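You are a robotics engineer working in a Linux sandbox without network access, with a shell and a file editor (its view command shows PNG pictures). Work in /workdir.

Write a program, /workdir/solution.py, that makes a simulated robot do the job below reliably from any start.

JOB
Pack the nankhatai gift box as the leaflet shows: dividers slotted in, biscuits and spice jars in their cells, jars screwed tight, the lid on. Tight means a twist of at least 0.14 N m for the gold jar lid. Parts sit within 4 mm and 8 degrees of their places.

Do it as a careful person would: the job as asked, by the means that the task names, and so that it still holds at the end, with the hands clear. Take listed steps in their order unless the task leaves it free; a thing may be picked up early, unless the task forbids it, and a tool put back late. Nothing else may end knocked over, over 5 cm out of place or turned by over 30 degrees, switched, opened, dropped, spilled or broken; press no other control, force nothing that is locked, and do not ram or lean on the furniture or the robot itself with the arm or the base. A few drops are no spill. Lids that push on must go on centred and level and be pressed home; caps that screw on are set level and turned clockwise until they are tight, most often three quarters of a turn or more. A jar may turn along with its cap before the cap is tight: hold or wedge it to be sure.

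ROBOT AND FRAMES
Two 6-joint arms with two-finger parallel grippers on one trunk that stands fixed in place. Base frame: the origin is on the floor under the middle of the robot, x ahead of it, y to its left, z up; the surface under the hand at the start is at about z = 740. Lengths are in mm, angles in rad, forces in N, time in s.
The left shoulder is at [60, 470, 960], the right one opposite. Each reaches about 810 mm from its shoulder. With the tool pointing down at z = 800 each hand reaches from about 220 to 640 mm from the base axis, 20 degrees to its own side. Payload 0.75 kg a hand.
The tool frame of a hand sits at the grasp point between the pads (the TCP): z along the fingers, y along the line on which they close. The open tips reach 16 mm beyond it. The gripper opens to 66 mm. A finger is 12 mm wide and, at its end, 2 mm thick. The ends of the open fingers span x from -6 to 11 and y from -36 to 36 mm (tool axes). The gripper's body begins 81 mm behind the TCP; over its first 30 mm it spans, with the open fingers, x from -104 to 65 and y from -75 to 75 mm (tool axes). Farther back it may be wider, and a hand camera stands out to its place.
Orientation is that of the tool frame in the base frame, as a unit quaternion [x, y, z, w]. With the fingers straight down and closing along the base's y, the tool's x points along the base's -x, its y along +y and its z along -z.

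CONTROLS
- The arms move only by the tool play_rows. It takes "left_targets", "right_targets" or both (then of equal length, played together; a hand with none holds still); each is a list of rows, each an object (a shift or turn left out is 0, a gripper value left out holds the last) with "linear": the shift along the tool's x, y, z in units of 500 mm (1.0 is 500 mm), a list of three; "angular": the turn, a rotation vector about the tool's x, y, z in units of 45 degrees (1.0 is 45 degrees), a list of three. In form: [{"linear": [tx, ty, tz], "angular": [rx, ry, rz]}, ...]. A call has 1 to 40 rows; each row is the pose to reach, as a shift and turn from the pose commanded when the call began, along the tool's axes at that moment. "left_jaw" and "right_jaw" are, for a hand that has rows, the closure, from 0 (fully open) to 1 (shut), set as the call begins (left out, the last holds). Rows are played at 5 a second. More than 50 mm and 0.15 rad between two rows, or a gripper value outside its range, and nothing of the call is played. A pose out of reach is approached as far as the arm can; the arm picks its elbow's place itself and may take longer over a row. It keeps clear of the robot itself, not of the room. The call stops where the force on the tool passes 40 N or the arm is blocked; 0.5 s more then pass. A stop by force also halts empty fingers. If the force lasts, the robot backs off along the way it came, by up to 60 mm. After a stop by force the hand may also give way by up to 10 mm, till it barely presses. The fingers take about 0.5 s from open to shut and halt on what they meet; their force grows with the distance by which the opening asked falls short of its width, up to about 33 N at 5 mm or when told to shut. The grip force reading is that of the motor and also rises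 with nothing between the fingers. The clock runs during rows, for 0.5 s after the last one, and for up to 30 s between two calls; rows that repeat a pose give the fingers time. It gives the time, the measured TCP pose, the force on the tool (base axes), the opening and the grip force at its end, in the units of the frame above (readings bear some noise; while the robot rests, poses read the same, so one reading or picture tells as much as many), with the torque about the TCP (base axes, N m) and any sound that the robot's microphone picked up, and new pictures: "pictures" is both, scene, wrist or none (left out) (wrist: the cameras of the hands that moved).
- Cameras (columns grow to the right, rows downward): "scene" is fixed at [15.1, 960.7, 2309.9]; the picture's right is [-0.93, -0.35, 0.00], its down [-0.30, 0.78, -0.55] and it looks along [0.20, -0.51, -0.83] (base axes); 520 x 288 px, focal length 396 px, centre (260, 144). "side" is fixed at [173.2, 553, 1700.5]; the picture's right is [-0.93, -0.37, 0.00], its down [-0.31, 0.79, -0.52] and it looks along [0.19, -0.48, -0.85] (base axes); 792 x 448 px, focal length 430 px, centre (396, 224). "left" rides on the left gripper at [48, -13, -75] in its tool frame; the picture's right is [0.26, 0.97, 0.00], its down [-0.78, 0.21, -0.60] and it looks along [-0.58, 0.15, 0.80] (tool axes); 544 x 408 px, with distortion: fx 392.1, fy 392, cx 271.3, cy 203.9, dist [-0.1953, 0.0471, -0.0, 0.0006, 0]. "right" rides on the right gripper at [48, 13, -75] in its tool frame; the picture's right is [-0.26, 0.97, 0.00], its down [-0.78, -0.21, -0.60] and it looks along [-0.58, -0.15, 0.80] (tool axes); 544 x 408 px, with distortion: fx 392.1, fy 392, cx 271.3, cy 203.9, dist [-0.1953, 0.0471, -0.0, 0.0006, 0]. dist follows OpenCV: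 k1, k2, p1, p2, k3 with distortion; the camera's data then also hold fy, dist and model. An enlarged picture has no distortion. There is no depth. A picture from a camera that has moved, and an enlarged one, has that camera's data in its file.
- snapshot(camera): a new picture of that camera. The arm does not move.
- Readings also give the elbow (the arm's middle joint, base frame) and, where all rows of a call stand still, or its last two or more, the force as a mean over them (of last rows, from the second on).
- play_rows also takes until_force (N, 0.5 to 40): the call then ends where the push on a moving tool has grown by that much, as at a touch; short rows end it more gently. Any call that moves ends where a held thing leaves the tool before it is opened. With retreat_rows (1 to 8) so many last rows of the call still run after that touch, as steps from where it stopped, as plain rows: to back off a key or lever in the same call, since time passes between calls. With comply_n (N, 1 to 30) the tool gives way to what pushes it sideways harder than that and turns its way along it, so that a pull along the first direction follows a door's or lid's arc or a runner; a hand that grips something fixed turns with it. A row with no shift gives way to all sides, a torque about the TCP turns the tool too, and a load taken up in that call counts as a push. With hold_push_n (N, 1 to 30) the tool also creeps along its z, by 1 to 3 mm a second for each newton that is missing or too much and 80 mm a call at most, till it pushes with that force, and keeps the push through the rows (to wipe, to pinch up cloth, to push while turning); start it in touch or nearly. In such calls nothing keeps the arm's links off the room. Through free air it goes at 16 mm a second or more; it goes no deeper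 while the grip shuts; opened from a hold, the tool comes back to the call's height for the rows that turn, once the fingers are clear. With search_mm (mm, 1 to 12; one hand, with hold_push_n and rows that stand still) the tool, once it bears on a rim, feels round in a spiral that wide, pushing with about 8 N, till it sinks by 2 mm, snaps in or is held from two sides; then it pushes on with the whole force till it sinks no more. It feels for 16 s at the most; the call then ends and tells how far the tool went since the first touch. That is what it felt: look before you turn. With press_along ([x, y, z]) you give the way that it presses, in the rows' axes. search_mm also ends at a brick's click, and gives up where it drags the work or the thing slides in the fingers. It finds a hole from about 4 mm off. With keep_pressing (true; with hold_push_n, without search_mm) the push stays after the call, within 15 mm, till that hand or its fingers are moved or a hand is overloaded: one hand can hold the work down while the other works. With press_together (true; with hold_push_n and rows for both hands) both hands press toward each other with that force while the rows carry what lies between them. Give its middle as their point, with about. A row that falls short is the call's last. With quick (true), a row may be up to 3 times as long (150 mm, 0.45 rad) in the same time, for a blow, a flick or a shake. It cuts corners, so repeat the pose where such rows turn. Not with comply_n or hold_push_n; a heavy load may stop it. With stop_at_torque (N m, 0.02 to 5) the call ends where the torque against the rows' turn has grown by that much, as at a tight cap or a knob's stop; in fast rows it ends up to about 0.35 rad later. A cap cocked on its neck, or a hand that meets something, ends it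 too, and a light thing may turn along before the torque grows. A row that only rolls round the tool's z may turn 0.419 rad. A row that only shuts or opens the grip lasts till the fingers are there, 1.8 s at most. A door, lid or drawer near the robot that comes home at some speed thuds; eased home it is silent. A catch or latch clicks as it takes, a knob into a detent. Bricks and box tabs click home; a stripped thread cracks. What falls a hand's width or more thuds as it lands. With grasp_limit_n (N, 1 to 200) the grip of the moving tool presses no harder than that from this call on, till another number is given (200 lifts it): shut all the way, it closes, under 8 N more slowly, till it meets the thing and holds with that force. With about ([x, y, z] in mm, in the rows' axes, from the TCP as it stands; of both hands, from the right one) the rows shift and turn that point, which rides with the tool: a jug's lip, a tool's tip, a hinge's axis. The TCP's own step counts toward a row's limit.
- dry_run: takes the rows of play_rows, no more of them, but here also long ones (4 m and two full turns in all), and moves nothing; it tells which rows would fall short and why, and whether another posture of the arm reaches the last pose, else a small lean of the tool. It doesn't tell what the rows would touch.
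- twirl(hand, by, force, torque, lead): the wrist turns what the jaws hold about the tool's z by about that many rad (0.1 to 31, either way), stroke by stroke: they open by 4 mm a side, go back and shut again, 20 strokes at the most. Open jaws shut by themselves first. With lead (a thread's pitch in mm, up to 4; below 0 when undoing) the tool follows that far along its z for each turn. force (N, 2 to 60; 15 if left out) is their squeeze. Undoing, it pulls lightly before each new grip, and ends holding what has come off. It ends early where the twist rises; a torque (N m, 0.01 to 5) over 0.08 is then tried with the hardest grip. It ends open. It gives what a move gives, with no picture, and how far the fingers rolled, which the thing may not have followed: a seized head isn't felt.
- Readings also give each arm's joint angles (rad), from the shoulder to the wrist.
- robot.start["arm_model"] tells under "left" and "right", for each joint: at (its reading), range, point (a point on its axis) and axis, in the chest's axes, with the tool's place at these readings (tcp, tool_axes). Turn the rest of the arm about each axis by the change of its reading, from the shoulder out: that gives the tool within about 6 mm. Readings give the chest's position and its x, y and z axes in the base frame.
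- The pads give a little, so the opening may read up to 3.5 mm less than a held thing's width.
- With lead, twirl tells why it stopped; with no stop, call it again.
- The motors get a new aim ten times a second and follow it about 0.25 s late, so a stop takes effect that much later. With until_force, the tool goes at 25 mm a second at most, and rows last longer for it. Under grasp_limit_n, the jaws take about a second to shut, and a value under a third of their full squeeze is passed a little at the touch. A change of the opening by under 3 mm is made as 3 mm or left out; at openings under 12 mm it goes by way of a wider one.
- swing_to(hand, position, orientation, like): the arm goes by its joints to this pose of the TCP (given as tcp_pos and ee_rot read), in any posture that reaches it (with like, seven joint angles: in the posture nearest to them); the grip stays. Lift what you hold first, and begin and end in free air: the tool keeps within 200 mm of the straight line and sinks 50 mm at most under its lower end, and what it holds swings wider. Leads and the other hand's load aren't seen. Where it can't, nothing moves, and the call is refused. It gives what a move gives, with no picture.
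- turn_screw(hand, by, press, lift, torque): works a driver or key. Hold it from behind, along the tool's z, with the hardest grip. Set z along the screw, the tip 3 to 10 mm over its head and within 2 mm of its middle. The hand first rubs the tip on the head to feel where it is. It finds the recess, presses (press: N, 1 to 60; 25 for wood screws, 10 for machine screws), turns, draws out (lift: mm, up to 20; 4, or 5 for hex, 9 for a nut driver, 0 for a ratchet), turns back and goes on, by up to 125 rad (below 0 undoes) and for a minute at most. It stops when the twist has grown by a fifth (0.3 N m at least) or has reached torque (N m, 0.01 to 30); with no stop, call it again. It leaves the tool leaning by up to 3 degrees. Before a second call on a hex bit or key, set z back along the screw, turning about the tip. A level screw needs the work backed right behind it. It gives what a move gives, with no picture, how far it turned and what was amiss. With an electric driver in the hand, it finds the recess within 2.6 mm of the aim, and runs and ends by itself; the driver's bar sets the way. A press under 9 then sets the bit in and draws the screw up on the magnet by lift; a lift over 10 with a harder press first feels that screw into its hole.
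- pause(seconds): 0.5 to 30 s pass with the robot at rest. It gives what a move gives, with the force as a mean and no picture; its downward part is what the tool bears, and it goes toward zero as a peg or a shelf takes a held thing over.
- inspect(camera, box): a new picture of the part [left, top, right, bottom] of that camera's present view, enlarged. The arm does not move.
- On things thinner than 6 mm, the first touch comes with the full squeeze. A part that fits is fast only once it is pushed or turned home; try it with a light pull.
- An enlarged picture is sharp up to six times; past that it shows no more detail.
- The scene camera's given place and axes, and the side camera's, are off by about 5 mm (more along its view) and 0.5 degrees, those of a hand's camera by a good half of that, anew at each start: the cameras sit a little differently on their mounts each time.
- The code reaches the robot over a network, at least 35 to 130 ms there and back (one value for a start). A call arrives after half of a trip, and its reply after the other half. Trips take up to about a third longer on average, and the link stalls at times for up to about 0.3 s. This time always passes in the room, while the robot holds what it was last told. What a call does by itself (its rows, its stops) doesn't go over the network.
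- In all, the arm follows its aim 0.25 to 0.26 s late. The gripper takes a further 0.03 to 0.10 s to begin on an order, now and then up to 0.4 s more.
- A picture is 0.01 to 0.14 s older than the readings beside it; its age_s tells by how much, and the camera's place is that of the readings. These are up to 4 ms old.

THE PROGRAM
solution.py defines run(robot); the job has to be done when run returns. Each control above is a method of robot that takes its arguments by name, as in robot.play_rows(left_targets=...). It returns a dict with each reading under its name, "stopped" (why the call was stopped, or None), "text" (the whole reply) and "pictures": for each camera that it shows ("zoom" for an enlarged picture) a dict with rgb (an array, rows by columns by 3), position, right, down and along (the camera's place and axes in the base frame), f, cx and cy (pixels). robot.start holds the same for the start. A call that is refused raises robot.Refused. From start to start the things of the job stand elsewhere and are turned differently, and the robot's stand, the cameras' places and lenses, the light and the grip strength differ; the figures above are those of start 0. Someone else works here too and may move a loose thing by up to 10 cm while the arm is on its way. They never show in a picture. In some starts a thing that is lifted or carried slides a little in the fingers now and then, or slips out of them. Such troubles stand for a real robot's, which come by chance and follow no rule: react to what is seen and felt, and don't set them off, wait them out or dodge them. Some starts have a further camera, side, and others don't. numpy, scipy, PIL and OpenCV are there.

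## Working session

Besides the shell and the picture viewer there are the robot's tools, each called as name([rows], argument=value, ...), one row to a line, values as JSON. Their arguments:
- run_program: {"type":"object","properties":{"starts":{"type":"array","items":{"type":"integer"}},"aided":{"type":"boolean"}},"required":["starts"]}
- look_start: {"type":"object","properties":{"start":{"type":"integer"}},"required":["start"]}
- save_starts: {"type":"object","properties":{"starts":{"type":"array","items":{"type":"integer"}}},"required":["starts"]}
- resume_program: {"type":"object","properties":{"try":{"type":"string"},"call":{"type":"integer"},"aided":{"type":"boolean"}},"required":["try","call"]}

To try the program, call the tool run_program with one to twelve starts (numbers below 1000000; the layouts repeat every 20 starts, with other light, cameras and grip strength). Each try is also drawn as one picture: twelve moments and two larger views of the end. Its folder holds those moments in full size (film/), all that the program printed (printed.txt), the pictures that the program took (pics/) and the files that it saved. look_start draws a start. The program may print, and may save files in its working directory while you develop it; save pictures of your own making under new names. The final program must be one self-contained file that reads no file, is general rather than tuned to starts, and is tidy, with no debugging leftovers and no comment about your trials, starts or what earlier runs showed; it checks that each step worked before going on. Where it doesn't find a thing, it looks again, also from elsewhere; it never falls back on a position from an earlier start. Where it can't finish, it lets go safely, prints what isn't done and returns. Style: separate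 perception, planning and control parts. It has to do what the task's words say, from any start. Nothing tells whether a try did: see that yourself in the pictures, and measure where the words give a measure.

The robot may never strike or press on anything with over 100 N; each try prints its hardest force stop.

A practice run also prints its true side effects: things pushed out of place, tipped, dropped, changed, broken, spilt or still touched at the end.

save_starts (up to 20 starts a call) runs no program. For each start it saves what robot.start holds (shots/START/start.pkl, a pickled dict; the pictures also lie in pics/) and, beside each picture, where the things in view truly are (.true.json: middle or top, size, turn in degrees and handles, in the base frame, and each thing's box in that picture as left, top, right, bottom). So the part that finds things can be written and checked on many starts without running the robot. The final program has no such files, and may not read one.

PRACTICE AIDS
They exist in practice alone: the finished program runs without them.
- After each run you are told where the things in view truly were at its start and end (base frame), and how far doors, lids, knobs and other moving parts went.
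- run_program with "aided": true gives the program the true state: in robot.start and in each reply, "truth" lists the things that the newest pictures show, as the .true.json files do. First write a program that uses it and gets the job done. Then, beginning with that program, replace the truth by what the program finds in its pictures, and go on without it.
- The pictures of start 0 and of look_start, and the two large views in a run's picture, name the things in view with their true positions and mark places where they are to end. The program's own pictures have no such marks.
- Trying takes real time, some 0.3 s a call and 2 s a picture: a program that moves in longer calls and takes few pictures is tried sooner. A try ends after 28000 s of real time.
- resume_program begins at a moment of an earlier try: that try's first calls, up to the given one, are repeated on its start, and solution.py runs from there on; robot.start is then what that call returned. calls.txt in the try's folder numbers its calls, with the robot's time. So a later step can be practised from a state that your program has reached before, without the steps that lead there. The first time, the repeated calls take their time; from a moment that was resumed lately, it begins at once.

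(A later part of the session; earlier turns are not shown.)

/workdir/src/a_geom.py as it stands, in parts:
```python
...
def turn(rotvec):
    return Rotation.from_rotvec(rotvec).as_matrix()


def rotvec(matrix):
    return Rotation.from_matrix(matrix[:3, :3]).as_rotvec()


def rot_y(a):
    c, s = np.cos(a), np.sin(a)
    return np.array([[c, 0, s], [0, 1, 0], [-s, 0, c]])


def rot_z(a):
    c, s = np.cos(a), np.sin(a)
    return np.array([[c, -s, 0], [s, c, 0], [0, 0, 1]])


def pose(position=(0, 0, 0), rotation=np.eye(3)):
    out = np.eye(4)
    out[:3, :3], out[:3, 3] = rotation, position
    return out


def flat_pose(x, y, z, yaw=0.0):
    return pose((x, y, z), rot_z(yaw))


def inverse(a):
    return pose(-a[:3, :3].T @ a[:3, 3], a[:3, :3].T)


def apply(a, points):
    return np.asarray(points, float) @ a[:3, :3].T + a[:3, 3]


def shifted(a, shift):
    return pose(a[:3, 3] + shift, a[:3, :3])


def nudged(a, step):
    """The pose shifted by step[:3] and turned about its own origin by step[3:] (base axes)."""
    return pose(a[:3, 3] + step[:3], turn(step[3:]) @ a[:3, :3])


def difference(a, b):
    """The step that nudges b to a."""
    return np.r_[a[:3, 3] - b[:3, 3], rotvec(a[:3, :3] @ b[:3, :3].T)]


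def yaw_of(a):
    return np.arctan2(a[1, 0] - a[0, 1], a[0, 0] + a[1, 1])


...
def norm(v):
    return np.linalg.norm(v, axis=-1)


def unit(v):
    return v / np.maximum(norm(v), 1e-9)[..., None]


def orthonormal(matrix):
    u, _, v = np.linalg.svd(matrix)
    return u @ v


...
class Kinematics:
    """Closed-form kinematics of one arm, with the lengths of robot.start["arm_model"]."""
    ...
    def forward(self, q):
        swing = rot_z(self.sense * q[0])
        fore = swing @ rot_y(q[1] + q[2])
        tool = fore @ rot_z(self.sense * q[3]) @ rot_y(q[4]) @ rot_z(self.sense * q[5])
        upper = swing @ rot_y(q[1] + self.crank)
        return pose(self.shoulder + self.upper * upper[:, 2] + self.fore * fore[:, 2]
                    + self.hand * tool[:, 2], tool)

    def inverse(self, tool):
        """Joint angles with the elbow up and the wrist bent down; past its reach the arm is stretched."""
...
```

```bash
cd /workdir/src; cat > b_vision.py <<'E'


# =============================================================================
# Perception: pictures and the fitting of outlines to them
# =============================================================================

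def tones(rgb):
    """Redness, yellowness and brightness as logarithms: their steps don't depend on the light."""
    log = np.log(np.asarray(rgb, np.float32) + 4)
    return np.stack([log[..., 0] - log[..., 1], log[..., 1] - log[..., 2], log.mean(-1)], -1)


def sample(image, pixels):
    grid = pixels.reshape(len(pixels), -1, 2).astype(np.float32)
    out = cv2.remap(image, grid, None, cv2.INTER_LINEAR, borderMode=cv2.BORDER_REPLICATE)
    return out.reshape(pixels.shape[:-1] + image.shape[2:])


class Picture:
    """A picture with the true pose of its camera and a mask of what the fingers hide."""

    def __init__(self, shot, camera):
        self.camera = camera
        self.rgb = shot["rgb"].astype(np.float32)
        self.tones = tones(cv2.GaussianBlur(self.rgb, (0, 0), 0.7))
        self.size = np.array(self.rgb.shape[1::-1])
        self.focal = np.array([shot["f"], shot.get("fy", shot["f"])])
        self.centre = np.array([shot["cx"], shot["cy"]]) - 0.5
        self.dist = np.array(shot.get("dist", np.zeros(5)))
        self.hidden = np.zeros(self.rgb.shape[:2], np.uint8)

    def project(self, points):
        local = (np.asarray(points, float) - self.camera[:3, 3]) @ self.camera[:3, :3]
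        flat = local[..., :2] / np.maximum(local[..., 2:], 1.0)
        x, y = flat[..., 0], flat[..., 1]
        k1, k2, p1, p2, k3 = self.dist
        r2 = np.minimum(x * x + y * y, 1.5)
        gain = 1 + r2 * (k1 + r2 * (k2 + r2 * k3))
        bent = np.stack([x * gain + 2 * p1 * x * y + p2 * (r2 + 2 * x * x),
                         y * gain + 2 * p2 * x * y + p1 * (r2 + 2 * y * y)], -1)
        return bent * self.focal + self.centre

    def shows(self, pixels, margin=3):
        inside = np.all((pixels > margin) & (pixels < self.size - 1 - margin), -1)
        index = np.clip(pixels, 0, self.size - 1).astype(int)
        return inside & (self.hidden[index[..., 1], index[..., 0]] == 0)

    def hide(self, points, margin=3):
        """Masks the convex body with these corners."""
        hull = cv2.convexHull(np.clip(self.project(points), -4000, 4000).astype(np.int32))
        cv2.fillConvexPoly(self.hidden, hull, 1)
        cv2.polylines(self.hidden, [hull], True, 1, 2 * margin)


class Outline:
    """Points on a part's visible edges, in its own frame.

    Each has the edge's direction, the way across it and the step in tones that is
    expected that way (zero where any step will do).
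    """

    def __init__(self):
        self.rows = []

    def add(self, points, along, across, step):
        self.rows.append(np.stack(np.broadcast_arrays(points, along, across, step), 1).astype(float))

    def line(self, a, b, across, step, spacing=6.0):
        a, b = np.asarray(a, float), np.asarray(b, float)
        count = max(2, int(round(norm(b - a) / spacing)))
        self.add(a + np.outer((np.arange(count) + 0.5) / count, b - a), unit(b - a), across, step)

    def arrays(self, part_pose):
        rows = np.concatenate(self.rows)
        rotation = part_pose[:3, :3].T
        return apply(part_pose, rows[:, 0]), rows[:, 1] @ rotation, rows[:, 2] @ rotation, rows[:, 3]


@dataclass
class Block:
    """An upright cuboid that stands for a thing in checks of sight and clearance."""
    pose: np.ndarray
    half: np.ndarray

    def cuts(self, eye, points):
        """Which lines of sight from the eye to the points pass through the block."""
        local = inverse(self.pose)
        start = apply(local, eye)
        way = apply(local, points) - start
        way = np.where(abs(way) < 1e-6, 1e-6, way)
        a, b = (-self.half - start) / way, (self.half - start) / way
        enter, leave = np.minimum(a, b).max(1), np.maximum(a, b).min(1)
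        return (enter < leave) & (leave > 0) & (enter < 1 - 1.0 / norm(way))

    def distance(self, points):
        return norm(np.maximum(abs(apply(inverse(self.pose), points)) - self.half, 0))


def find_edges(picture, pixels, normals, steps, reach):
    """Distance along each normal to the best edge within reach pixels, and whether there is one."""
    offsets = np.arange(-reach - 3, reach + 3.01, 0.5)
    sideways = np.stack([normals[:, 1], -normals[:, 0]], 1)
    grid = (pixels[:, None, None] + offsets[None, :, None, None] * normals[:, None, None]
            + np.array([-1, 0, 1])[None, None, :, None] * sideways[:, None, None])
    profile = sample(picture.tones, grid).mean(2)
    change = profile[:, 6:] - profile[:, :-6]
    size = (steps ** 2).sum(1)[:, None]
    strength = np.where(size > 0, (change * steps[:, None]).sum(2) / np.maximum(size, 1e-6),
                        norm(change * [3.5, 3.5, 2.5]))[:, 3:-3]
    near = offsets[6:-6]
    peak = strength >= ndimage.maximum_filter1d(strength, 5, axis=1)
    best = (np.minimum(strength, 1.2) * peak * (1 - 0.4 * (near / (reach + 1)) ** 2)).argmax(1)
    rows = np.arange(len(pixels))
    colours = sample(picture.rgb, grid).mean(2)[rows[:, None], best[:, None] + np.arange(1, 12)]
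    span = colours[:, -1] - colours[:, 0]
    mix = ((colours - colours[:, :1]) * span[:, None]).sum(2) / ((span ** 2).sum(1)[:, None] + 1e-6)
    distance = near[best] + 2.75 - 0.5 * np.clip(mix, 0, 1).sum(1)
    found = (strength[rows, best] > 0.3) & picture.shows(pixels + distance[:, None] * normals, 2)
    return distance, found


@dataclass
class Fit:
    """A part's fitted pose, the information behind it and how much of its outline matched."""
    pose: np.ndarray
    information: np.ndarray
    matched: int
    seen: int

    @property
    def share(self):
        return self.matched / max(self.seen, 1)

    def good(self, share, count):
        return self.share >= share and self.matched >= count


def edge_equations(picture, outline, part_pose, reach, blocks):
    """Linear equations, in pixels, for the nudge that lays the outline on the picture's edges."""
    eye = picture.camera[:3, 3]
    points, along, across, steps = outline(apply(inverse(part_pose), eye)).arrays(part_pose)
    pixels = picture.project(points)
    seen = picture.shows(pixels)
    for block in blocks:
        seen &= ~block.cuts(eye, points)
    if not seen.any():
        return np.zeros((0, 6)), np.zeros(0), 0
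    points, along, across, steps, pixels = (a[seen] for a in (points, along, across, steps, pixels))
    slope = (picture.project(points[:, None] + 0.1 * np.eye(3)) - pixels[:, None]) * 10
    tangent = unit(np.einsum("ni,nij->nj", along, slope))
    normals = np.stack([-tangent[:, 1], tangent[:, 0]], 1)
    normals *= np.where(np.einsum("ni,nij,nj->n", across, slope, normals) < 0, -1, 1)[:, None]
    distance, found = find_edges(picture, pixels, normals, steps, reach)
    gain = np.einsum("nij,nj->ni", slope, normals)
    return np.hstack([gain, np.cross(points - part_pose[:3, 3], gain)])[found], distance[found], len(points)


def fit_outline(pictures, outline, guess, spread, reaches=(10, 6, 3, 2), blocks=(), start=None, slack=1.2):
    """Fits a part's pose to pictures. spread (mm, rad) says how far it may be from the guess."""
    prior = np.diag(1 / np.asarray(spread, float) ** 2) if np.ndim(spread) == 1 else np.linalg.inv(spread)
    current = guess if start is None else start
    for reach in reaches:
        parts = [edge_equations(p, outline, current, reach, blocks) for p in pictures]
        gain, distance = np.vstack([p[0] for p in parts]), np.concatenate([p[1] for p in parts])
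        off, step = difference(current, guess), np.zeros(6)
        for scale in np.geomspace(reach, max(0.5, reach / 6), 6):
            weight = 1 / (1 + ((distance - gain @ step) / scale) ** 2) / max(1.0, scale ** 2)
            information = (gain.T * weight) @ gain
            step = np.linalg.solve(information + prior, (gain.T * weight) @ distance - prior @ off)
        current = nudged(current, step)
    matched = int((abs(distance - gain @ step) < slack).sum())
    return Fit(current, information, matched, sum(p[2] for p in parts))
E
cat > c_parts.py <<'E'


# =============================================================================
# Perception: the shapes of the parts (each part's origin is the middle of its foot)
# =============================================================================

TABLE = 740.0
BOX_FOOT = np.array([106.0, 98.5])      # half sizes; x is the box's long way
BOX_OUTER = np.array([100.5, 93.0])
BOX_INNER = np.array([92.5, 85.0])
BOX_FLOOR, BOX_RIM = 6.3, 27.0
GROOVE_AT = np.array([31.25, 28.75])
GROOVE_HALF = 1.65

GOLD, WOOD, WHITE, RED = np.array([[0.13, 0.69, 0], [0.24, 0.37, 0], [0, 0.09, 0], [1.3, -0.1, 0]])
DARKER, ANY = np.array([0, 0, -0.35]), np.zeros(3)


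def walls():
    """For each side of a rectangle: its axis, its outward normal and its direction."""
    return [(axis, sign * np.eye(3)[axis], np.eye(3)[1 - axis]) for axis in (0, 1) for sign in (1, -1)]


def box_outline(eye):
    out = Outline()
    for axis, normal, along in walls():
        inner, outer, foot, groove = BOX_INNER[axis], BOX_OUTER[axis], BOX_FOOT[axis], GROOVE_AT[1 - axis]
        side = eye @ normal

        def edge(offset, height, a, b, across, step):
            base = offset * normal + height * EZ
            out.line(base + a * along, base + b * along, across, step)

        end = BOX_INNER[1 - axis] - 3
        for a, b in ((-end, -groove - 5), (5 - groove, groove - 5), (groove + 5, end)):
            edge(inner, BOX_FLOOR if side < inner else BOX_RIM, a, b, -normal, WHITE - GOLD)
            if side < inner - 25:
                edge(inner, BOX_RIM, a, b, -normal - EZ, DARKER)
        end = BOX_OUTER[1 - axis] - 2
        covered = (outer - side) * (BOX_RIM - BOX_FLOOR) / max(eye[2] - BOX_RIM, 1.0)
        if side > outer:
            edge(outer, BOX_FLOOR, -end, end, normal, RED - GOLD)
        elif covered < foot - outer - 2:
            edge(outer, BOX_RIM, -end, end, normal, RED - GOLD)
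        elif covered > foot - outer + 1:
            edge(outer, BOX_RIM, -end, end, normal, WOOD - GOLD)
        if side > outer + 25:
            edge(outer, BOX_RIM, -end, end, normal - EZ, DARKER)
        if side < inner - 25:
            for at, lip in itertools.product((-groove, groove), (-1, 1)):
                base = inner * normal + (at + lip * GROOVE_HALF) * along
                out.line(base + (BOX_FLOOR + 2) * EZ, base + (BOX_RIM - 4) * EZ, -lip * along, DARKER, 2.5)
    return out
E
cat > e_calib.py <<'E'


# =============================================================================
# Perception: where a hand truly is
# =============================================================================

class HandModel:
    """Turns a hand's readings into its true pose and that of its camera.

    The errors are: an offset in each joint, a shift and turn of the whole arm, and a
    shift and turn of the camera on its mount. They are fitted to pictures of the box.
    """
    SPREAD = np.r_[np.array([1.2, 0.8, 0.8, 3, 1.2, 2.5]) * DEG, [4] * 3, [0.4 * DEG] * 3, [3] * 3, [0.3 * DEG] * 3]

    def __init__(self, kinematics, reading, shot):
        self.kinematics = kinematics
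        self.given_mount = inverse(reading) @ camera_reading(shot)
        self.pivot = pose((420, 0, TABLE))
        self.set_errors(np.zeros(len(self.SPREAD)))

    def set_errors(self, errors):
        self.errors = errors
        values = errors * self.SPREAD
        self.offsets = values[:6]
        self.base = nudged(self.pivot, values[6:12]) @ inverse(self.pivot)
        self.mount = nudged(self.given_mount, values[12:])

    def tool(self, joints):
        return self.base @ self.kinematics.forward(joints + self.offsets)

    def joints(self, tool):
        return self.kinematics.inverse(inverse(self.base) @ tool) - self.offsets


def camera_reading(shot):
    return pose(shot["position"], orthonormal(np.stack([shot["right"], shot["down"], shot["along"]], 1)))


class Calibration:
    """Fits both hands' errors, and the box's place, to all sightings of the box."""
    FLOOR = np.diag(np.r_[[0.25] * 3, [0.07 * DEG] * 3] ** 2)

    def __init__(self, models):
        self.models = models
        self.places = []
        self.sightings = []

    def new_place(self, box):
        """Begins a series of sightings during which the box stands still."""
        self.places.append(np.r_[box[:2, 3], yaw_of(box) * 100])

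    def box(self, place=None):
        x, y, yaw = self.places[-1] if place is None else place
        return flat_pose(x, y, TABLE, yaw / 100)

    def add(self, model, joints, picture, fit):
        covariance = np.linalg.inv(fit.information + np.diag([1e-3] * 3 + [10] * 3)) * 2 + self.FLOOR
        whitening = np.linalg.cholesky(np.linalg.inv(covariance)).T
        self.sightings.append((model, joints, inverse(picture.camera) @ fit.pose, whitening, len(self.places) - 1))

    def misfits(self, places):
        return np.array([whitening @ difference(model.tool(joints) @ model.mount @ seen, self.box(places[place]))
                         for model, joints, seen, whitening, place in self.sightings])

    def solve(self):
        """Returns each sighting's misfit, in standard deviations."""
        count = len(self.models) * len(HandModel.SPREAD)

        def residuals(x):
            for model, errors in zip(self.models, np.split(x[:count], len(self.models))):
                model.set_errors(errors)
            misfit = self.misfits(x[count:].reshape(-1, 3))
            return np.r_[(misfit / (1 + (norm(misfit)[:, None] / 8) ** 2) ** 0.25).ravel(), x[:count]]

        best = least_squares(residuals, np.concatenate([m.errors for m in self.models] + self.places),
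                             x_scale="jac", max_nfev=12).x
        residuals(best)
        self.places = list(best[count:].reshape(-1, 3))
        return norm(self.misfits(self.places))
E
cat > g_arm.py <<'E'


# =============================================================================
# Control: one arm
# =============================================================================

class Arm:
    """Moves one hand to true poses, making up for the sag and the friction of its joints."""
    ROW_TURN = 0.11
    OPEN = 66.0

    def __init__(self, robot, side):
        self.robot, self.side = robot, side
        self.kinematics = Kinematics(robot.start, side)
        self.read(robot.start)
        self.model = HandModel(self.kinematics, self.reading, robot.start["pictures"][side])
        self.drag = np.zeros(6)
        self.command = self.joints + self.lag(self.joints, self.drag)

    def read(self, reply):
        self.reply = reply
        self.reading = pose(reply[self.side + "_tcp_pos"],
                            Rotation.from_quat(reply[self.side + "_ee_rot"]).as_matrix())
        self.joints = self.kinematics.inverse(self.reading)
        self.gap = reply[self.side + "_finger_gap"]

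    @property
    def tool(self):
        return self.model.tool(self.joints)

    def lag(self, q, drag):
        """Command less reading for each joint; drag is +1 or -1 by the way that it last moved."""
        upper, fore = np.sin(q[1] + self.kinematics.crank), np.sin(q[1] + q[2])
        hand = 0.2 * (fore * np.cos(q[4]) + np.cos(q[1] + q[2]) * np.sin(q[4]) * np.cos(q[3]))
        sag = np.array([0, -14 * upper - 12 * fore - 29 * hand, -7 * fore + 4 * hand, 0, -13 * hand, 0])
        friction = np.array([2, 8 + 9 * abs(upper) + 5 * hand, 6.3, 2.5, 4.2, 2])
        return (sag + drag * friction) / 1000

    def line(self, a, b, step):
        """Joint angles along the straight way between two true poses."""
        change = difference(b, a)
        count = int(np.ceil(max(norm(change[:3]) / step, norm(change[3:]) / self.ROW_TURN, 1e-3)))
        return [self.model.joints(nudged(a, change * k / count)) for k in range(1, count + 1)]

    def sweep(self, a, b, step=35.0):
        """Joint angles along the straight way between two sets of joint angles."""
        for count in itertools.count(1):
            path = [a + (b - a) * k / count for k in range(count + 1)]
            poses = [self.kinematics.forward(q) for q in path]
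            changes = np.array([difference(p, q) for p, q in zip(poses[1:], poses)])
            if norm(changes[:, :3]).max() <= step and norm(changes[:, 3:]).max() <= self.ROW_TURN:
                return path[1:]

    def follow(self, path, opening=None, hold=1, touch=False, **options):
        """Plays a path of joint angles. With touch, a lag at its end counts as contact, not as drift."""
        for first in range(0, len(path), 36):
            last = first + 36 >= len(path)
            origin, before, previous = inverse(self.kinematics.forward(self.command)), self.joints, self.joints
            rows = []
            for q in path[first:first + 36]:
                self.drag = np.clip(self.drag + (q - previous) / 0.001, -1, 1)
                self.command, previous = q + self.lag(q, self.drag), q
                row = origin @ self.kinematics.forward(self.command)
                rows.append({"linear": (row[:3, 3] / 500).tolist(), "angular": (rotvec(row) / (np.pi / 4)).tolist()})
            call = {self.side + "_targets": rows + rows[-1:] * (hold if last else 0)}
            if opening is not None:
                call[self.side + "_jaw"] = float(np.clip(1 - opening / self.OPEN, 0, 1))
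            self.read(self.robot.play_rows(**call, **(options if last else {})))
            if not touch:
                self.settle(before)
        return self.reply

    def settle(self, before):
        """Takes the arm's place in free air as the new base of the friction model."""
        sag = self.lag(self.joints, 0)
        held = np.clip((self.command - self.joints - sag) / (self.lag(self.joints, 1) - sag), -1, 1)
        self.drag = np.where(abs(self.joints - before) > 0.003, self.drag, held)
        self.command = self.joints + self.lag(self.joints, self.drag)

    def move(self, target, step=30.0, **options):
        return self.follow(self.line(self.tool, target, step), **options)

    def swing(self, target, **options):
        return self.follow(self.sweep(self.joints, self.model.joints(target)), **options)

    def picture(self):
        """The hand camera's present view."""
        shot = self.reply.get("pictures", {}).get(self.side)
        if shot is None:
            shot = self.robot.snapshot(camera=self.side)["pictures"][self.side]
        return Picture(shot, self.tool @ self.model.mount)
E
cat > dev.py <<'E'


import pickle, time
np.set_printoptions(precision=2,suppress=True,linewidth=200)
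class Log:
    def __init__(s,robot):
        s._r=robot; s.start=robot.start; s.Refused=robot.Refused; s.n=0; s.f=open('log.pkl','wb'); s.keep('start',{},robot.start)
    def keep(s,n,kw,r):
        d={k:v for k,v in r.items() if k!='pictures'}
        d['pictures']={c:{a:(b if a!='rgb' else cv2.imencode('.png',b)[1].tobytes()) for a,b in p.items()} for c,p in r.get('pictures',{}).items()}
        pickle.dump((n,kw,d),s.f); s.f.flush(); s.last=r
    def __getattr__(s,n):
        def f(**kw):
            r=getattr(s._r,n)(**kw); s.n+=1; s.keep(n,kw,r); return r
        return f
E
cat > x1.py <<'E'
def aim(arm,target,dist,az,out=0,lat=0,yaw=0):
    R=rot_z(az)@rot_y(-out*DEG)@turn(EX*lat*DEG)@rot_z(yaw*DEG)@TOOL_DOWN
    m=arm.model.mount
    return pose(target-R@(m[:3,3]+m[:3,:3]@unit(np.array([0,-.27,1]))*dist),R)
def reach(arm,T):
    q=arm.model.joints(T); return q[2]>.15 and np.all(q>arm.kinematics.limits[:,0]+.05) and np.all(q<arm.kinematics.limits[:,1]-.05)
def heading(arm,p): return np.arctan2(*(p-arm.kinematics.shoulder)[[1,0]])
def quick_calib(robot):
    A={s:Arm(robot,s) for s in ('left','right')}
    t=[t for t in robot.start['truth'] if t['name']=='gift box'][0]
    cal=Calibration([a.model for a in A.values()]); cal.new_place(flat_pose(*t['centre'][:2],740,t['yaw']*DEG))
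    A['right'].swing(pose([300,-450,1000],TOOL_DOWN))
    for side,sg in (('left',-1),('right',1)):
        a=A[side]; first=True
        for dist,yaw,out,lat in ((300,0,10,0),(230,0,25,0),(400,0,40,0),(250,40,15,25),(250,90,20,0),(250,-40,15,-25),(250,-90,20,0),(350,-30,30,-20),(350,30,30,20)):
            b=cal.box(); T=aim(a,b[:3,3],dist,heading(a,b[:3,3]),out,lat,yaw)
            if not reach(a,T): continue
            a.swing(T,pictures='wrist'); p=a.picture()
            f=fit_outline([p],box_outline,b,[15,15,10,.08,.08,.08],(30,20,12,6,3,2))
            if f.good(.6,80): cal.add(a.model,a.joints,p,f)
            t0=time.time(); r=cal.solve(); print(side,f.matched,f.seen,r,round(time.time()-t0,2))
        a.swing(pose([300,-450*sg,1000],TOOL_DOWN))
        print(a.model.errors*a.model.SPREAD/np.r_[[DEG]*6,1,1,1,[DEG]*3,1,1,1,[DEG]*3])
    print(cal.places)
    return A,cal
SAVED=[]
def keep(name,p,arm):
    SAVED.append((name,p.rgb.astype(np.uint8),p.camera,p.focal,p.centre,p.dist,arm.tool,arm.gap)); pickle.dump(SAVED,open('views.pkl','wb'))
def zoom(arm,P,w):
    p=arm.picture(); c=p.project(P); h=w*.75
    x=np.clip(c[0]-w/2,0,544-w); y=np.clip(c[1]-h/2,0,408-h)
    shot=arm.robot.inspect(camera=arm.side,box=[int(x),int(y),int(x+w),int(y+h)])['pictures']['zoom']
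    return Picture(shot,p.camera)
def run(robot):
    robot=Log(robot); A,cal=quick_calib(robot); L,R=A['left'],A['right']
    tr=robot.start['truth']
    def get(n,i=0): return np.array([t['centre'] for t in tr if n in t['name']][i])
    for a,P,views in ((L,get('pistachio'),((150,0,0),(170,0,35),(150,-90,0))),(L,get('clove'),((150,0,0),(170,0,35))),(L,get('saffron'),((150,0,0),)),(L,get('gold jar'),((150,0,0),(170,0,35))),
        (L,get('long'),((230,0,30),(200,-60,0))),(L,get('short'),((260,0,30),)),(R,get('cardamom'),((150,0,0),(190,0,35))),(R,get('cocoa'),((150,0,0),)),(R,get('box lid'),((300,0,10),(320,0,40),(190,0,10)))):
        for dist,yaw,out in views:
            T=aim(a,P,dist,heading(a,P),out,0,yaw)
            if not reach(a,T): print('no',P); continue
            a.move(shifted(a.tool,[0,0,max(0,900-a.tool[2,3])])); a.swing(shifted(T,[0,0,max(0,900-T[2,3])])); a.move(T,pictures='wrist'); keep('v',a.picture(),a)
            if dist<200: keep('z',zoom(a,P,220),a)
    # the fingers
    L.move(shifted(L.tool,[0,0,100])); R.move(shifted(R.tool,[0,0,100]))
    R.swing(aim(R,np.array([350,130,930.]),280,1.3,50,0,0),pictures='wrist')
    for yaw,op in ((0,66),(-90,66),(-90,30),(-90,0)):
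        L.swing(pose([350,130,900],rot_z(yaw*DEG)@TOOL_DOWN),opening=op,hold=4,pictures='wrist'); keep('own',L.picture(),L)
        R.reply={}; keep('other',zoom(R,np.array([350,130,930.]),280),L)
E
cd ..; cat src/{a_geom,b_vision,c_parts,e_calib,g_arm,dev,x1}.py > solution.py; python3 -c "import solution"
```

```text
(no output)
```

run_program(starts=[0], aided=true)

```text
start 0: the program ran to its end; ended at 167 s after 87 calls; force stops 0; side effects: none; picture: runs/008_start0/film.png
truly, at the start (base frame, mm): gift box middle [434.0, 25.0, 753.0], turned -77.0 degrees; long divider middle [480.0, 300.0, 758.0], turned -90.0 degrees; long divider middle [520.0, 300.0, 758.0], turned -90.0 degrees; short divider middle [560.0, 300.0, 758.0], turned -90.0 degrees; short divider middle [600.0, 300.0, 758.0], turned -90.0 degrees; square saffron jar middle [415.0, 373.0, 770.0], turned -23.0 degrees; square pistachio jar middle [429.0, 249.0, 770.0], turned -77.0 degrees; square clove jar middle [518.0, 474.0, 762.0], turned 68.0 degrees; cardamom biscuit case middle [315.0, -338.0, 764.0], turned 177.0 degrees; rose biscuit case middle [288.0, -155.0, 764.0], turned -90.0 degrees; cocoa biscuit case middle [375.0, -438.0, 756.0], turned -171.0 degrees; cocoa biscuit case middle [360.0, -158.0, 764.0], turned 47.0 degrees; rose biscuit case middle [387.0, -337.0, 764.0], turned -90.0 degrees; cardamom biscuit case middle [317.0, -255.0, 764.0], turned -90.0 degrees; gift box lid middle [532.0, -255.0, 786.0], turned -90.0 degrees; gold jar lid middle [328.0, 417.0, 754.0], turned -39.0 degrees
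truly, at the end (base frame, mm): gift box middle [434.0, 25.0, 753.0], turned -77.0 degrees; long divider middle [480.0, 300.0, 758.0], turned -90.0 degrees; long divider middle [520.0, 300.0, 758.0], turned -90.0 degrees; short divider middle [560.0, 300.0, 758.0], turned -90.0 degrees; short divider middle [600.0, 300.0, 758.0], turned -90.0 degrees; square saffron jar middle [415.0, 373.0, 770.0], turned -23.0 degrees; square pistachio jar middle [429.0, 249.0, 770.0], turned -77.0 degrees; square clove jar middle [518.0, 474.0, 762.0], turned 68.0 degrees; cardamom biscuit case middle [315.0, -338.0, 764.0], turned 177.0 degrees; rose biscuit case middle [288.0, -155.0, 764.0], turned -90.0 degrees; cocoa biscuit case middle [375.0, -438.0, 756.0], turned -171.0 degrees; cocoa biscuit case middle [360.0, -158.0, 764.0], turned 47.0 degrees; rose biscuit case middle [387.0, -337.0, 764.0], turned -90.0 degrees; cardamom biscuit case middle [317.0, -255.0, 764.0], turned -90.0 degrees; gift box lid middle [532.0, -255.0, 786.0], turned -90.0 degrees; gold jar lid middle [328.0, 417.0, 754.0], turned -39.0 degrees
left 246 278 [0.11] 0.09
left 234 297 [0.3  0.26] 0.07
left 353 390 [0.45 0.73 0.51] 0.09
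left 302 378 [0.47 0.83 0.5  0.43] 0.1
left 238 288 [0.55 0.86 0.81 0.65 0.65] 0.1
left 229 285 [1.   1.41 1.1  0.72 0.92 1.43] 0.18
left 262 308 [1.23 1.6  1.14 0.65 1.21 1.   1.  ] 0.17
left 365 408 [1.21 1.59 1.22 0.65 1.13 1.14 1.08 0.99] 0.11
left 314 360 [1.05 1.61 1.34 0.75 1.17 1.12 1.14 0.99 0.77] 0.14
[ 0.    0.12 -0.15 -3.09 -0.06 -1.89  0.    0.   -1.58  0.18 -0.07  0.    0.43  0.28  0.49 -0.17  0.06  0.02]
right 243 292 [1.06 1.61 1.35 0.75 1.17 1.12 1.14 0.99 0.77 0.13] 0.44
right 216 295 [1.05 1.61 1.36 0.75 1.17 1.1  1.14 0.99 0.77 0.66 0.47] 0.34
right 332 390 [1.06 1.61 1.35 0.75 1.17 1.11 1.14 0.99 0.76 0.68 0.67 0.48] 0.25
right 284 344 [1.06 1.61 1.35 0.75 1.17 1.11 1.14 0.99 0.76 1.31 1.14 0.64 0.94] 0.41
right 250 302 [1.06 1.61 1.35 0.75 1.17 1.11 1.14 0.99 0.76 1.49 1.15 0.66 1.48 0.71] 0.29
right 269 329 [1.06 1.61 1.35 0.75 1.17 1.11 1.14 0.99 0.76 1.36 1.19 0.79 1.71 0.96 0.9 ] 0.38
right 228 263 [1.06 1.61 1.35 0.75 1.17 1.11 1.14 0.99 0.76 1.49 1.05 0.84 1.7  1.19 0.88 1.08] 0.25
right 338 408 [1.06 1.61 1.35 0.75 1.17 1.11 1.14 0.99 0.76 1.56 0.92 1.05 1.6  1.17 1.22 0.96 0.78] 0.29
right 299 349 [1.06 1.61 1.35 0.75 1.17 1.11 1.14 0.99 0.76 1.55 1.   1.05 1.5  1.28 1.3  0.99 0.7  1.24] 0.31
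[-0.53 -0.22  0.49  1.65 -0.01  2.15  1.    0.56  1.24  0.07  0.04 -0.01  3.37 -0.36 -2.12 -0.13  0.13  0.04]
[array([ 433.09,   26.2 , -135.15])]
no [429. 249. 770.]
no [518. 474. 762.]
no [328. 417. 754.]
```

```bash
cd /workdir && ls && ls src && wc -l src/* && cat src/a_geom.py
```

```text
crop.py
err.pkl
fit1.pkl
fit2.pkl
kin.py
kin_test.py
lib0.py
lib1.py
mont.py
pics
run.txt
runs
shots
show_truth.py
show_truth2.py
solution.py
src
start0
t1.py
t2.py
t3.py
t4.py
t5.py
t6.py
t7.py
t8.py
t9.py
v
vis0.py
a_geom.py
b_vision.py
c_parts.py
dev.py
e_calib.py
g_arm.py
x1.py
  138 src/a_geom.py
  172 src/b_vision.py
   53 src/c_parts.py
   15 src/dev.py
   79 src/e_calib.py
   91 src/g_arm.py
   50 src/x1.py
  598 total
"""Packs the nankhatai gift box in the order of its leaflet.

The hands calibrate themselves on the box, find the parts with their cameras,
and look at every part before, while and after they carry it.
Lengths are in mm; a pose is a 4 x 4 matrix in the base frame.
"""
import itertools
from dataclasses import dataclass, field

import cv2
import numpy as np
from scipy import ndimage
from scipy.optimize import least_squares
from scipy.spatial.transform import Rotation

# =============================================================================
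# Geometry
# =============================================================================

DEG = np.pi / 180
EX, EY, EZ = np.eye(3)


def turn(rotvec):
    return Rotation.from_rotvec(rotvec).as_matrix()


def rotvec(matrix):
    return Rotation.from_matrix(matrix[:3, :3]).as_rotvec()


def rot_y(a):
    c, s = np.cos(a), np.sin(a)
    return np.array([[c, 0, s], [0, 1, 0], [-s, 0, c]])


def rot_z(a):
    c, s = np.cos(a), np.sin(a)
    return np.array([[c, -s, 0], [s, c, 0], [0, 0, 1]])


def pose(position=(0, 0, 0), rotation=np.eye(3)):
    out = np.eye(4)
    out[:3, :3], out[:3, 3] = rotation, position
    return out


def flat_pose(x, y, z, yaw=0.0):
    return pose((x, y, z), rot_z(yaw))


def inverse(a):
    return pose(-a[:3, :3].T @ a[:3, 3], a[:3, :3].T)


def apply(a, points):
    return np.asarray(points, float) @ a[:3, :3].T + a[:3, 3]


def shifted(a, shift):
    return pose(a[:3, 3] + shift, a[:3, :3])


def nudged(a, step):
    """The pose shifted by step[:3] and turned about its own origin by step[3:] (base axes)."""
    return pose(a[:3, 3] + step[:3], turn(step[3:]) @ a[:3, :3])


def difference(a, b):
    """The step that nudges b to a."""
    return np.r_[a[:3, 3] - b[:3, 3], rotvec(a[:3, :3] @ b[:3, :3].T)]


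def yaw_of(a):
    return np.arctan2(a[1, 0] - a[0, 1], a[0, 0] + a[1, 1])


def tilt_of(a):
    return np.arccos(min(1.0, abs(a[2, 2])))


def wrapped(angle, period=2 * np.pi):
    return (angle + period / 2) % period - period / 2


def norm(v):
    return np.linalg.norm(v, axis=-1)


def unit(v):
    return v / np.maximum(norm(v), 1e-9)[..., None]


def orthonormal(matrix):
    u, _, v = np.linalg.svd(matrix)
    return u @ v


TOOL_DOWN = rot_y(np.pi)


class Kinematics:
    """Closed-form kinematics of one arm, with the lengths of robot.start["arm_model"]."""

    def __init__(self, start, side):
        model = start["arm_model"][side]
        self.joints = [i for i, axis in enumerate(model["axis"]) if np.any(axis)]
        points = np.array(model["point"])[self.joints] + start["chest position"]
        self.limits = np.array(model["range"])[self.joints]
        self.sense = np.sign(model["axis"][0][2])
        self.shoulder = points[1]
        upper = points[2] - points[1]
        self.upper = norm(upper)
        self.crank = np.arctan2(norm(upper[:2]) * np.sign(upper[:2] @ (points[4] - points[1])[:2]),
                                upper[2]) - model["at"][1]
        self.fore = norm(points[4] - points[2])
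        self.hand = norm(np.add(model["tcp"], start["chest position"]) - points[4])

    def forward(self, q):
        swing = rot_z(self.sense * q[0])
        fore = swing @ rot_y(q[1] + q[2])
        tool = fore @ rot_z(self.sense * q[3]) @ rot_y(q[4]) @ rot_z(self.sense * q[5])
        upper = swing @ rot_y(q[1] + self.crank)
        return pose(self.shoulder + self.upper * upper[:, 2] + self.fore * fore[:, 2]
                    + self.hand * tool[:, 2], tool)

    def inverse(self, tool):
        """Joint angles with the elbow up and the wrist bent down; past its reach the arm is stretched."""
        wrist = tool[:3, 3] - self.hand * tool[:3, 2] - self.shoulder
        heading, out, reach = np.arctan2(wrist[1], wrist[0]), norm(wrist[:2]), norm(wrist)
        bend = np.arccos(np.clip((reach ** 2 - self.upper ** 2 - self.fore ** 2)
                                 / (2 * self.upper * self.fore), -1, 1))
        upper = np.arctan2(out, wrist[2]) - np.arctan2(self.fore * np.sin(bend),
                                                       self.upper + self.fore * np.cos(bend))
        m = (rot_z(heading) @ rot_y(upper + bend)).T @ tool[:3, :3]
        return np.array([self.sense * heading, upper - self.crank, bend + self.crank,
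                         self.sense * np.arctan2(m[1, 2], m[0, 2]), np.arccos(np.clip(m[2, 2], -1, 1)),
                         self.sense * np.arctan2(m[2, 1], -m[2, 0])])
```

```bash
cd /workdir && cat src/b_vision.py src/c_parts.py
```

```text
# =============================================================================
# Perception: pictures and the fitting of outlines to them
# =============================================================================

def tones(rgb):
    """Redness, yellowness and brightness as logarithms: their steps don't depend on the light."""
    log = np.log(np.asarray(rgb, np.float32) + 4)
    return np.stack([log[..., 0] - log[..., 1], log[..., 1] - log[..., 2], log.mean(-1)], -1)


def sample(image, pixels):
    grid = pixels.reshape(len(pixels), -1, 2).astype(np.float32)
    out = cv2.remap(image, grid, None, cv2.INTER_LINEAR, borderMode=cv2.BORDER_REPLICATE)
    return out.reshape(pixels.shape[:-1] + image.shape[2:])


class Picture:
    """A picture with the true pose of its camera and a mask of what the fingers hide."""

    def __init__(self, shot, camera):
        self.camera = camera
        self.rgb = shot["rgb"].astype(np.float32)
        self.tones = tones(cv2.GaussianBlur(self.rgb, (0, 0), 0.7))
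        self.size = np.array(self.rgb.shape[1::-1])
        self.focal = np.array([shot["f"], shot.get("fy", shot["f"])])
        self.centre = np.array([shot["cx"], shot["cy"]]) - 0.5
        self.dist = np.array(shot.get("dist", np.zeros(5)))
        self.hidden = np.zeros(self.rgb.shape[:2], np.uint8)

    def project(self, points):
        local = (np.asarray(points, float) - self.camera[:3, 3]) @ self.camera[:3, :3]
        flat = local[..., :2] / np.maximum(local[..., 2:], 1.0)
        x, y = flat[..., 0], flat[..., 1]
        k1, k2, p1, p2, k3 = self.dist
        r2 = np.minimum(x * x + y * y, 1.5)
        gain = 1 + r2 * (k1 + r2 * (k2 + r2 * k3))
        bent = np.stack([x * gain + 2 * p1 * x * y + p2 * (r2 + 2 * x * x),
                         y * gain + 2 * p2 * x * y + p1 * (r2 + 2 * y * y)], -1)
        return bent * self.focal + self.centre

    def shows(self, pixels, margin=3):
        inside = np.all((pixels > margin) & (pixels < self.size - 1 - margin), -1)
        index = np.clip(pixels, 0, self.size - 1).astype(int)
        return inside & (self.hidden[index[..., 1], index[..., 0]] == 0)

    def hide(self, points, margin=3):
        """Masks the convex body with these corners."""
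        hull = cv2.convexHull(np.clip(self.project(points), -4000, 4000).astype(np.int32))
        cv2.fillConvexPoly(self.hidden, hull, 1)
        cv2.polylines(self.hidden, [hull], True, 1, 2 * margin)


class Outline:
    """Points on a part's visible edges, in its own frame.

    Each has the edge's direction, the way across it and the step in tones that is
    expected that way (zero where any step will do).
    """

    def __init__(self):
        self.rows = []

    def add(self, points, along, across, step):
        self.rows.append(np.stack(np.broadcast_arrays(points, along, across, step), 1).astype(float))

    def line(self, a, b, across, step, spacing=6.0):
        a, b = np.asarray(a, float), np.asarray(b, float)
        count = max(2, int(round(norm(b - a) / spacing)))
        self.add(a + np.outer((np.arange(count) + 0.5) / count, b - a), unit(b - a), across, step)

    def arrays(self, part_pose):
        rows = np.concatenate(self.rows)
        rotation = part_pose[:3, :3].T
        return apply(part_pose, rows[:, 0]), rows[:, 1] @ rotation, rows[:, 2] @ rotation, rows[:, 3]


@dataclass
class Block:
    """An upright cuboid that stands for a thing in checks of sight and clearance."""
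    pose: np.ndarray
    half: np.ndarray

    def cuts(self, eye, points):
        """Which lines of sight from the eye to the points pass through the block."""
        local = inverse(self.pose)
        start = apply(local, eye)
        way = apply(local, points) - start
        way = np.where(abs(way) < 1e-6, 1e-6, way)
        a, b = (-self.half - start) / way, (self.half - start) / way
        enter, leave = np.minimum(a, b).max(1), np.maximum(a, b).min(1)
        return (enter < leave) & (leave > 0) & (enter < 1 - 1.0 / norm(way))

    def distance(self, points):
        return norm(np.maximum(abs(apply(inverse(self.pose), points)) - self.half, 0))


def find_edges(picture, pixels, normals, steps, reach):
    """Distance along each normal to the best edge within reach pixels, and whether there is one."""
    offsets = np.arange(-reach - 3, reach + 3.01, 0.5)
    sideways = np.stack([normals[:, 1], -normals[:, 0]], 1)
    grid = (pixels[:, None, None] + offsets[None, :, None, None] * normals[:, None, None]
            + np.array([-1, 0, 1])[None, None, :, None] * sideways[:, None, None])
    profile = sample(picture.tones, grid).mean(2)
    change = profile[:, 6:] - profile[:, :-6]
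    size = (steps ** 2).sum(1)[:, None]
    strength = np.where(size > 0, (change * steps[:, None]).sum(2) / np.maximum(size, 1e-6),
                        norm(change * [3.5, 3.5, 2.5]))[:, 3:-3]
    near = offsets[6:-6]
    peak = strength >= ndimage.maximum_filter1d(strength, 5, axis=1)
    best = (np.minimum(strength, 1.2) * peak * (1 - 0.4 * (near / (reach + 1)) ** 2)).argmax(1)
    rows = np.arange(len(pixels))
    colours = sample(picture.rgb, grid).mean(2)[rows[:, None], best[:, None] + np.arange(1, 12)]
    span = colours[:, -1] - colours[:, 0]
    mix = ((colours - colours[:, :1]) * span[:, None]).sum(2) / ((span ** 2).sum(1)[:, None] + 1e-6)
    distance = near[best] + 2.75 - 0.5 * np.clip(mix, 0, 1).sum(1)
    found = (strength[rows, best] > 0.3) & picture.shows(pixels + distance[:, None] * normals, 2)
    return distance, found


@dataclass
class Fit:
    """A part's fitted pose, the information behind it and how much of its outline matched."""
    pose: np.ndarray
    information: np.ndarray
    matched: int
    seen: int

    @property
    def share(self):
        return self.matched / max(self.seen, 1)

    def good(self, share, count):
        return self.share >= share and self.matched >= count


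def edge_equations(picture, outline, part_pose, reach, blocks):
    """Linear equations, in pixels, for the nudge that lays the outline on the picture's edges."""
    eye = picture.camera[:3, 3]
    points, along, across, steps = outline(apply(inverse(part_pose), eye)).arrays(part_pose)
    pixels = picture.project(points)
    seen = picture.shows(pixels)
    for block in blocks:
        seen &= ~block.cuts(eye, points)
    if not seen.any():
        return np.zeros((0, 6)), np.zeros(0), 0
    points, along, across, steps, pixels = (a[seen] for a in (points, along, across, steps, pixels))
    slope = (picture.project(points[:, None] + 0.1 * np.eye(3)) - pixels[:, None]) * 10
    tangent = unit(np.einsum("ni,nij->nj", along, slope))
    normals = np.stack([-tangent[:, 1], tangent[:, 0]], 1)
    normals *= np.where(np.einsum("ni,nij,nj->n", across, slope, normals) < 0, -1, 1)[:, None]
    distance, found = find_edges(picture, pixels, normals, steps, reach)
    gain = np.einsum("nij,nj->ni", slope, normals)
    return np.hstack([gain, np.cross(points - part_pose[:3, 3], gain)])[found], distance[found], len(points)


def fit_outline(pictures, outline, guess, spread, reaches=(10, 6, 3, 2), blocks=(), start=None, slack=1.2):
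    """Fits a part's pose to pictures. spread (mm, rad) says how far it may be from the guess."""
    prior = np.diag(1 / np.asarray(spread, float) ** 2) if np.ndim(spread) == 1 else np.linalg.inv(spread)
    current = guess if start is None else start
    for reach in reaches:
        parts = [edge_equations(p, outline, current, reach, blocks) for p in pictures]
        gain, distance = np.vstack([p[0] for p in parts]), np.concatenate([p[1] for p in parts])
        off, step = difference(current, guess), np.zeros(6)
        for scale in np.geomspace(reach, max(0.5, reach / 6), 6):
            weight = 1 / (1 + ((distance - gain @ step) / scale) ** 2) / max(1.0, scale ** 2)
            information = (gain.T * weight) @ gain
            step = np.linalg.solve(information + prior, (gain.T * weight) @ distance - prior @ off)
        current = nudged(current, step)
    matched = int((abs(distance - gain @ step) < slack).sum())
    return Fit(current, information, matched, sum(p[2] for p in parts))


# =============================================================================
# Perception: the shapes of the parts (each part's origin is the middle of its foot)
# =============================================================================

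TABLE = 740.0
BOX_FOOT = np.array([106.0, 98.5])      # half sizes; x is the box's long way
BOX_OUTER = np.array([100.5, 93.0])
BOX_INNER = np.array([92.5, 85.0])
BOX_FLOOR, BOX_RIM = 6.3, 27.0
GROOVE_AT = np.array([31.25, 28.75])
GROOVE_HALF = 1.65

GOLD, WOOD, WHITE, RED = np.array([[0.13, 0.69, 0], [0.24, 0.37, 0], [0, 0.09, 0], [1.3, -0.1, 0]])
DARKER, ANY = np.array([0, 0, -0.35]), np.zeros(3)


def walls():
    """For each side of a rectangle: its axis, its outward normal and its direction."""
    return [(axis, sign * np.eye(3)[axis], np.eye(3)[1 - axis]) for axis in (0, 1) for sign in (1, -1)]


def box_outline(eye):
    out = Outline()
    for axis, normal, along in walls():
        inner, outer, foot, groove = BOX_INNER[axis], BOX_OUTER[axis], BOX_FOOT[axis], GROOVE_AT[1 - axis]
        side = eye @ normal

        def edge(offset, height, a, b, across, step):
            base = offset * normal + height * EZ
            out.line(base + a * along, base + b * along, across, step)

        end = BOX_INNER[1 - axis] - 3
        for a, b in ((-end, -groove - 5), (5 - groove, groove - 5), (groove + 5, end)):
            edge(inner, BOX_FLOOR if side < inner else BOX_RIM, a, b, -normal, WHITE - GOLD)
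            if side < inner - 25:
                edge(inner, BOX_RIM, a, b, -normal - EZ, DARKER)
        end = BOX_OUTER[1 - axis] - 2
        covered = (outer - side) * (BOX_RIM - BOX_FLOOR) / max(eye[2] - BOX_RIM, 1.0)
        if side > outer:
            edge(outer, BOX_FLOOR, -end, end, normal, RED - GOLD)
        elif covered < foot - outer - 2:
            edge(outer, BOX_RIM, -end, end, normal, RED - GOLD)
        elif covered > foot - outer + 1:
            edge(outer, BOX_RIM, -end, end, normal, WOOD - GOLD)
        if side > outer + 25:
            edge(outer, BOX_RIM, -end, end, normal - EZ, DARKER)
        if side < inner - 25:
            for at, lip in itertools.product((-groove, groove), (-1, 1)):
                base = inner * normal + (at + lip * GROOVE_HALF) * along
                out.line(base + (BOX_FLOOR + 2) * EZ, base + (BOX_RIM - 4) * EZ, -lip * along, DARKER, 2.5)
    return out
```

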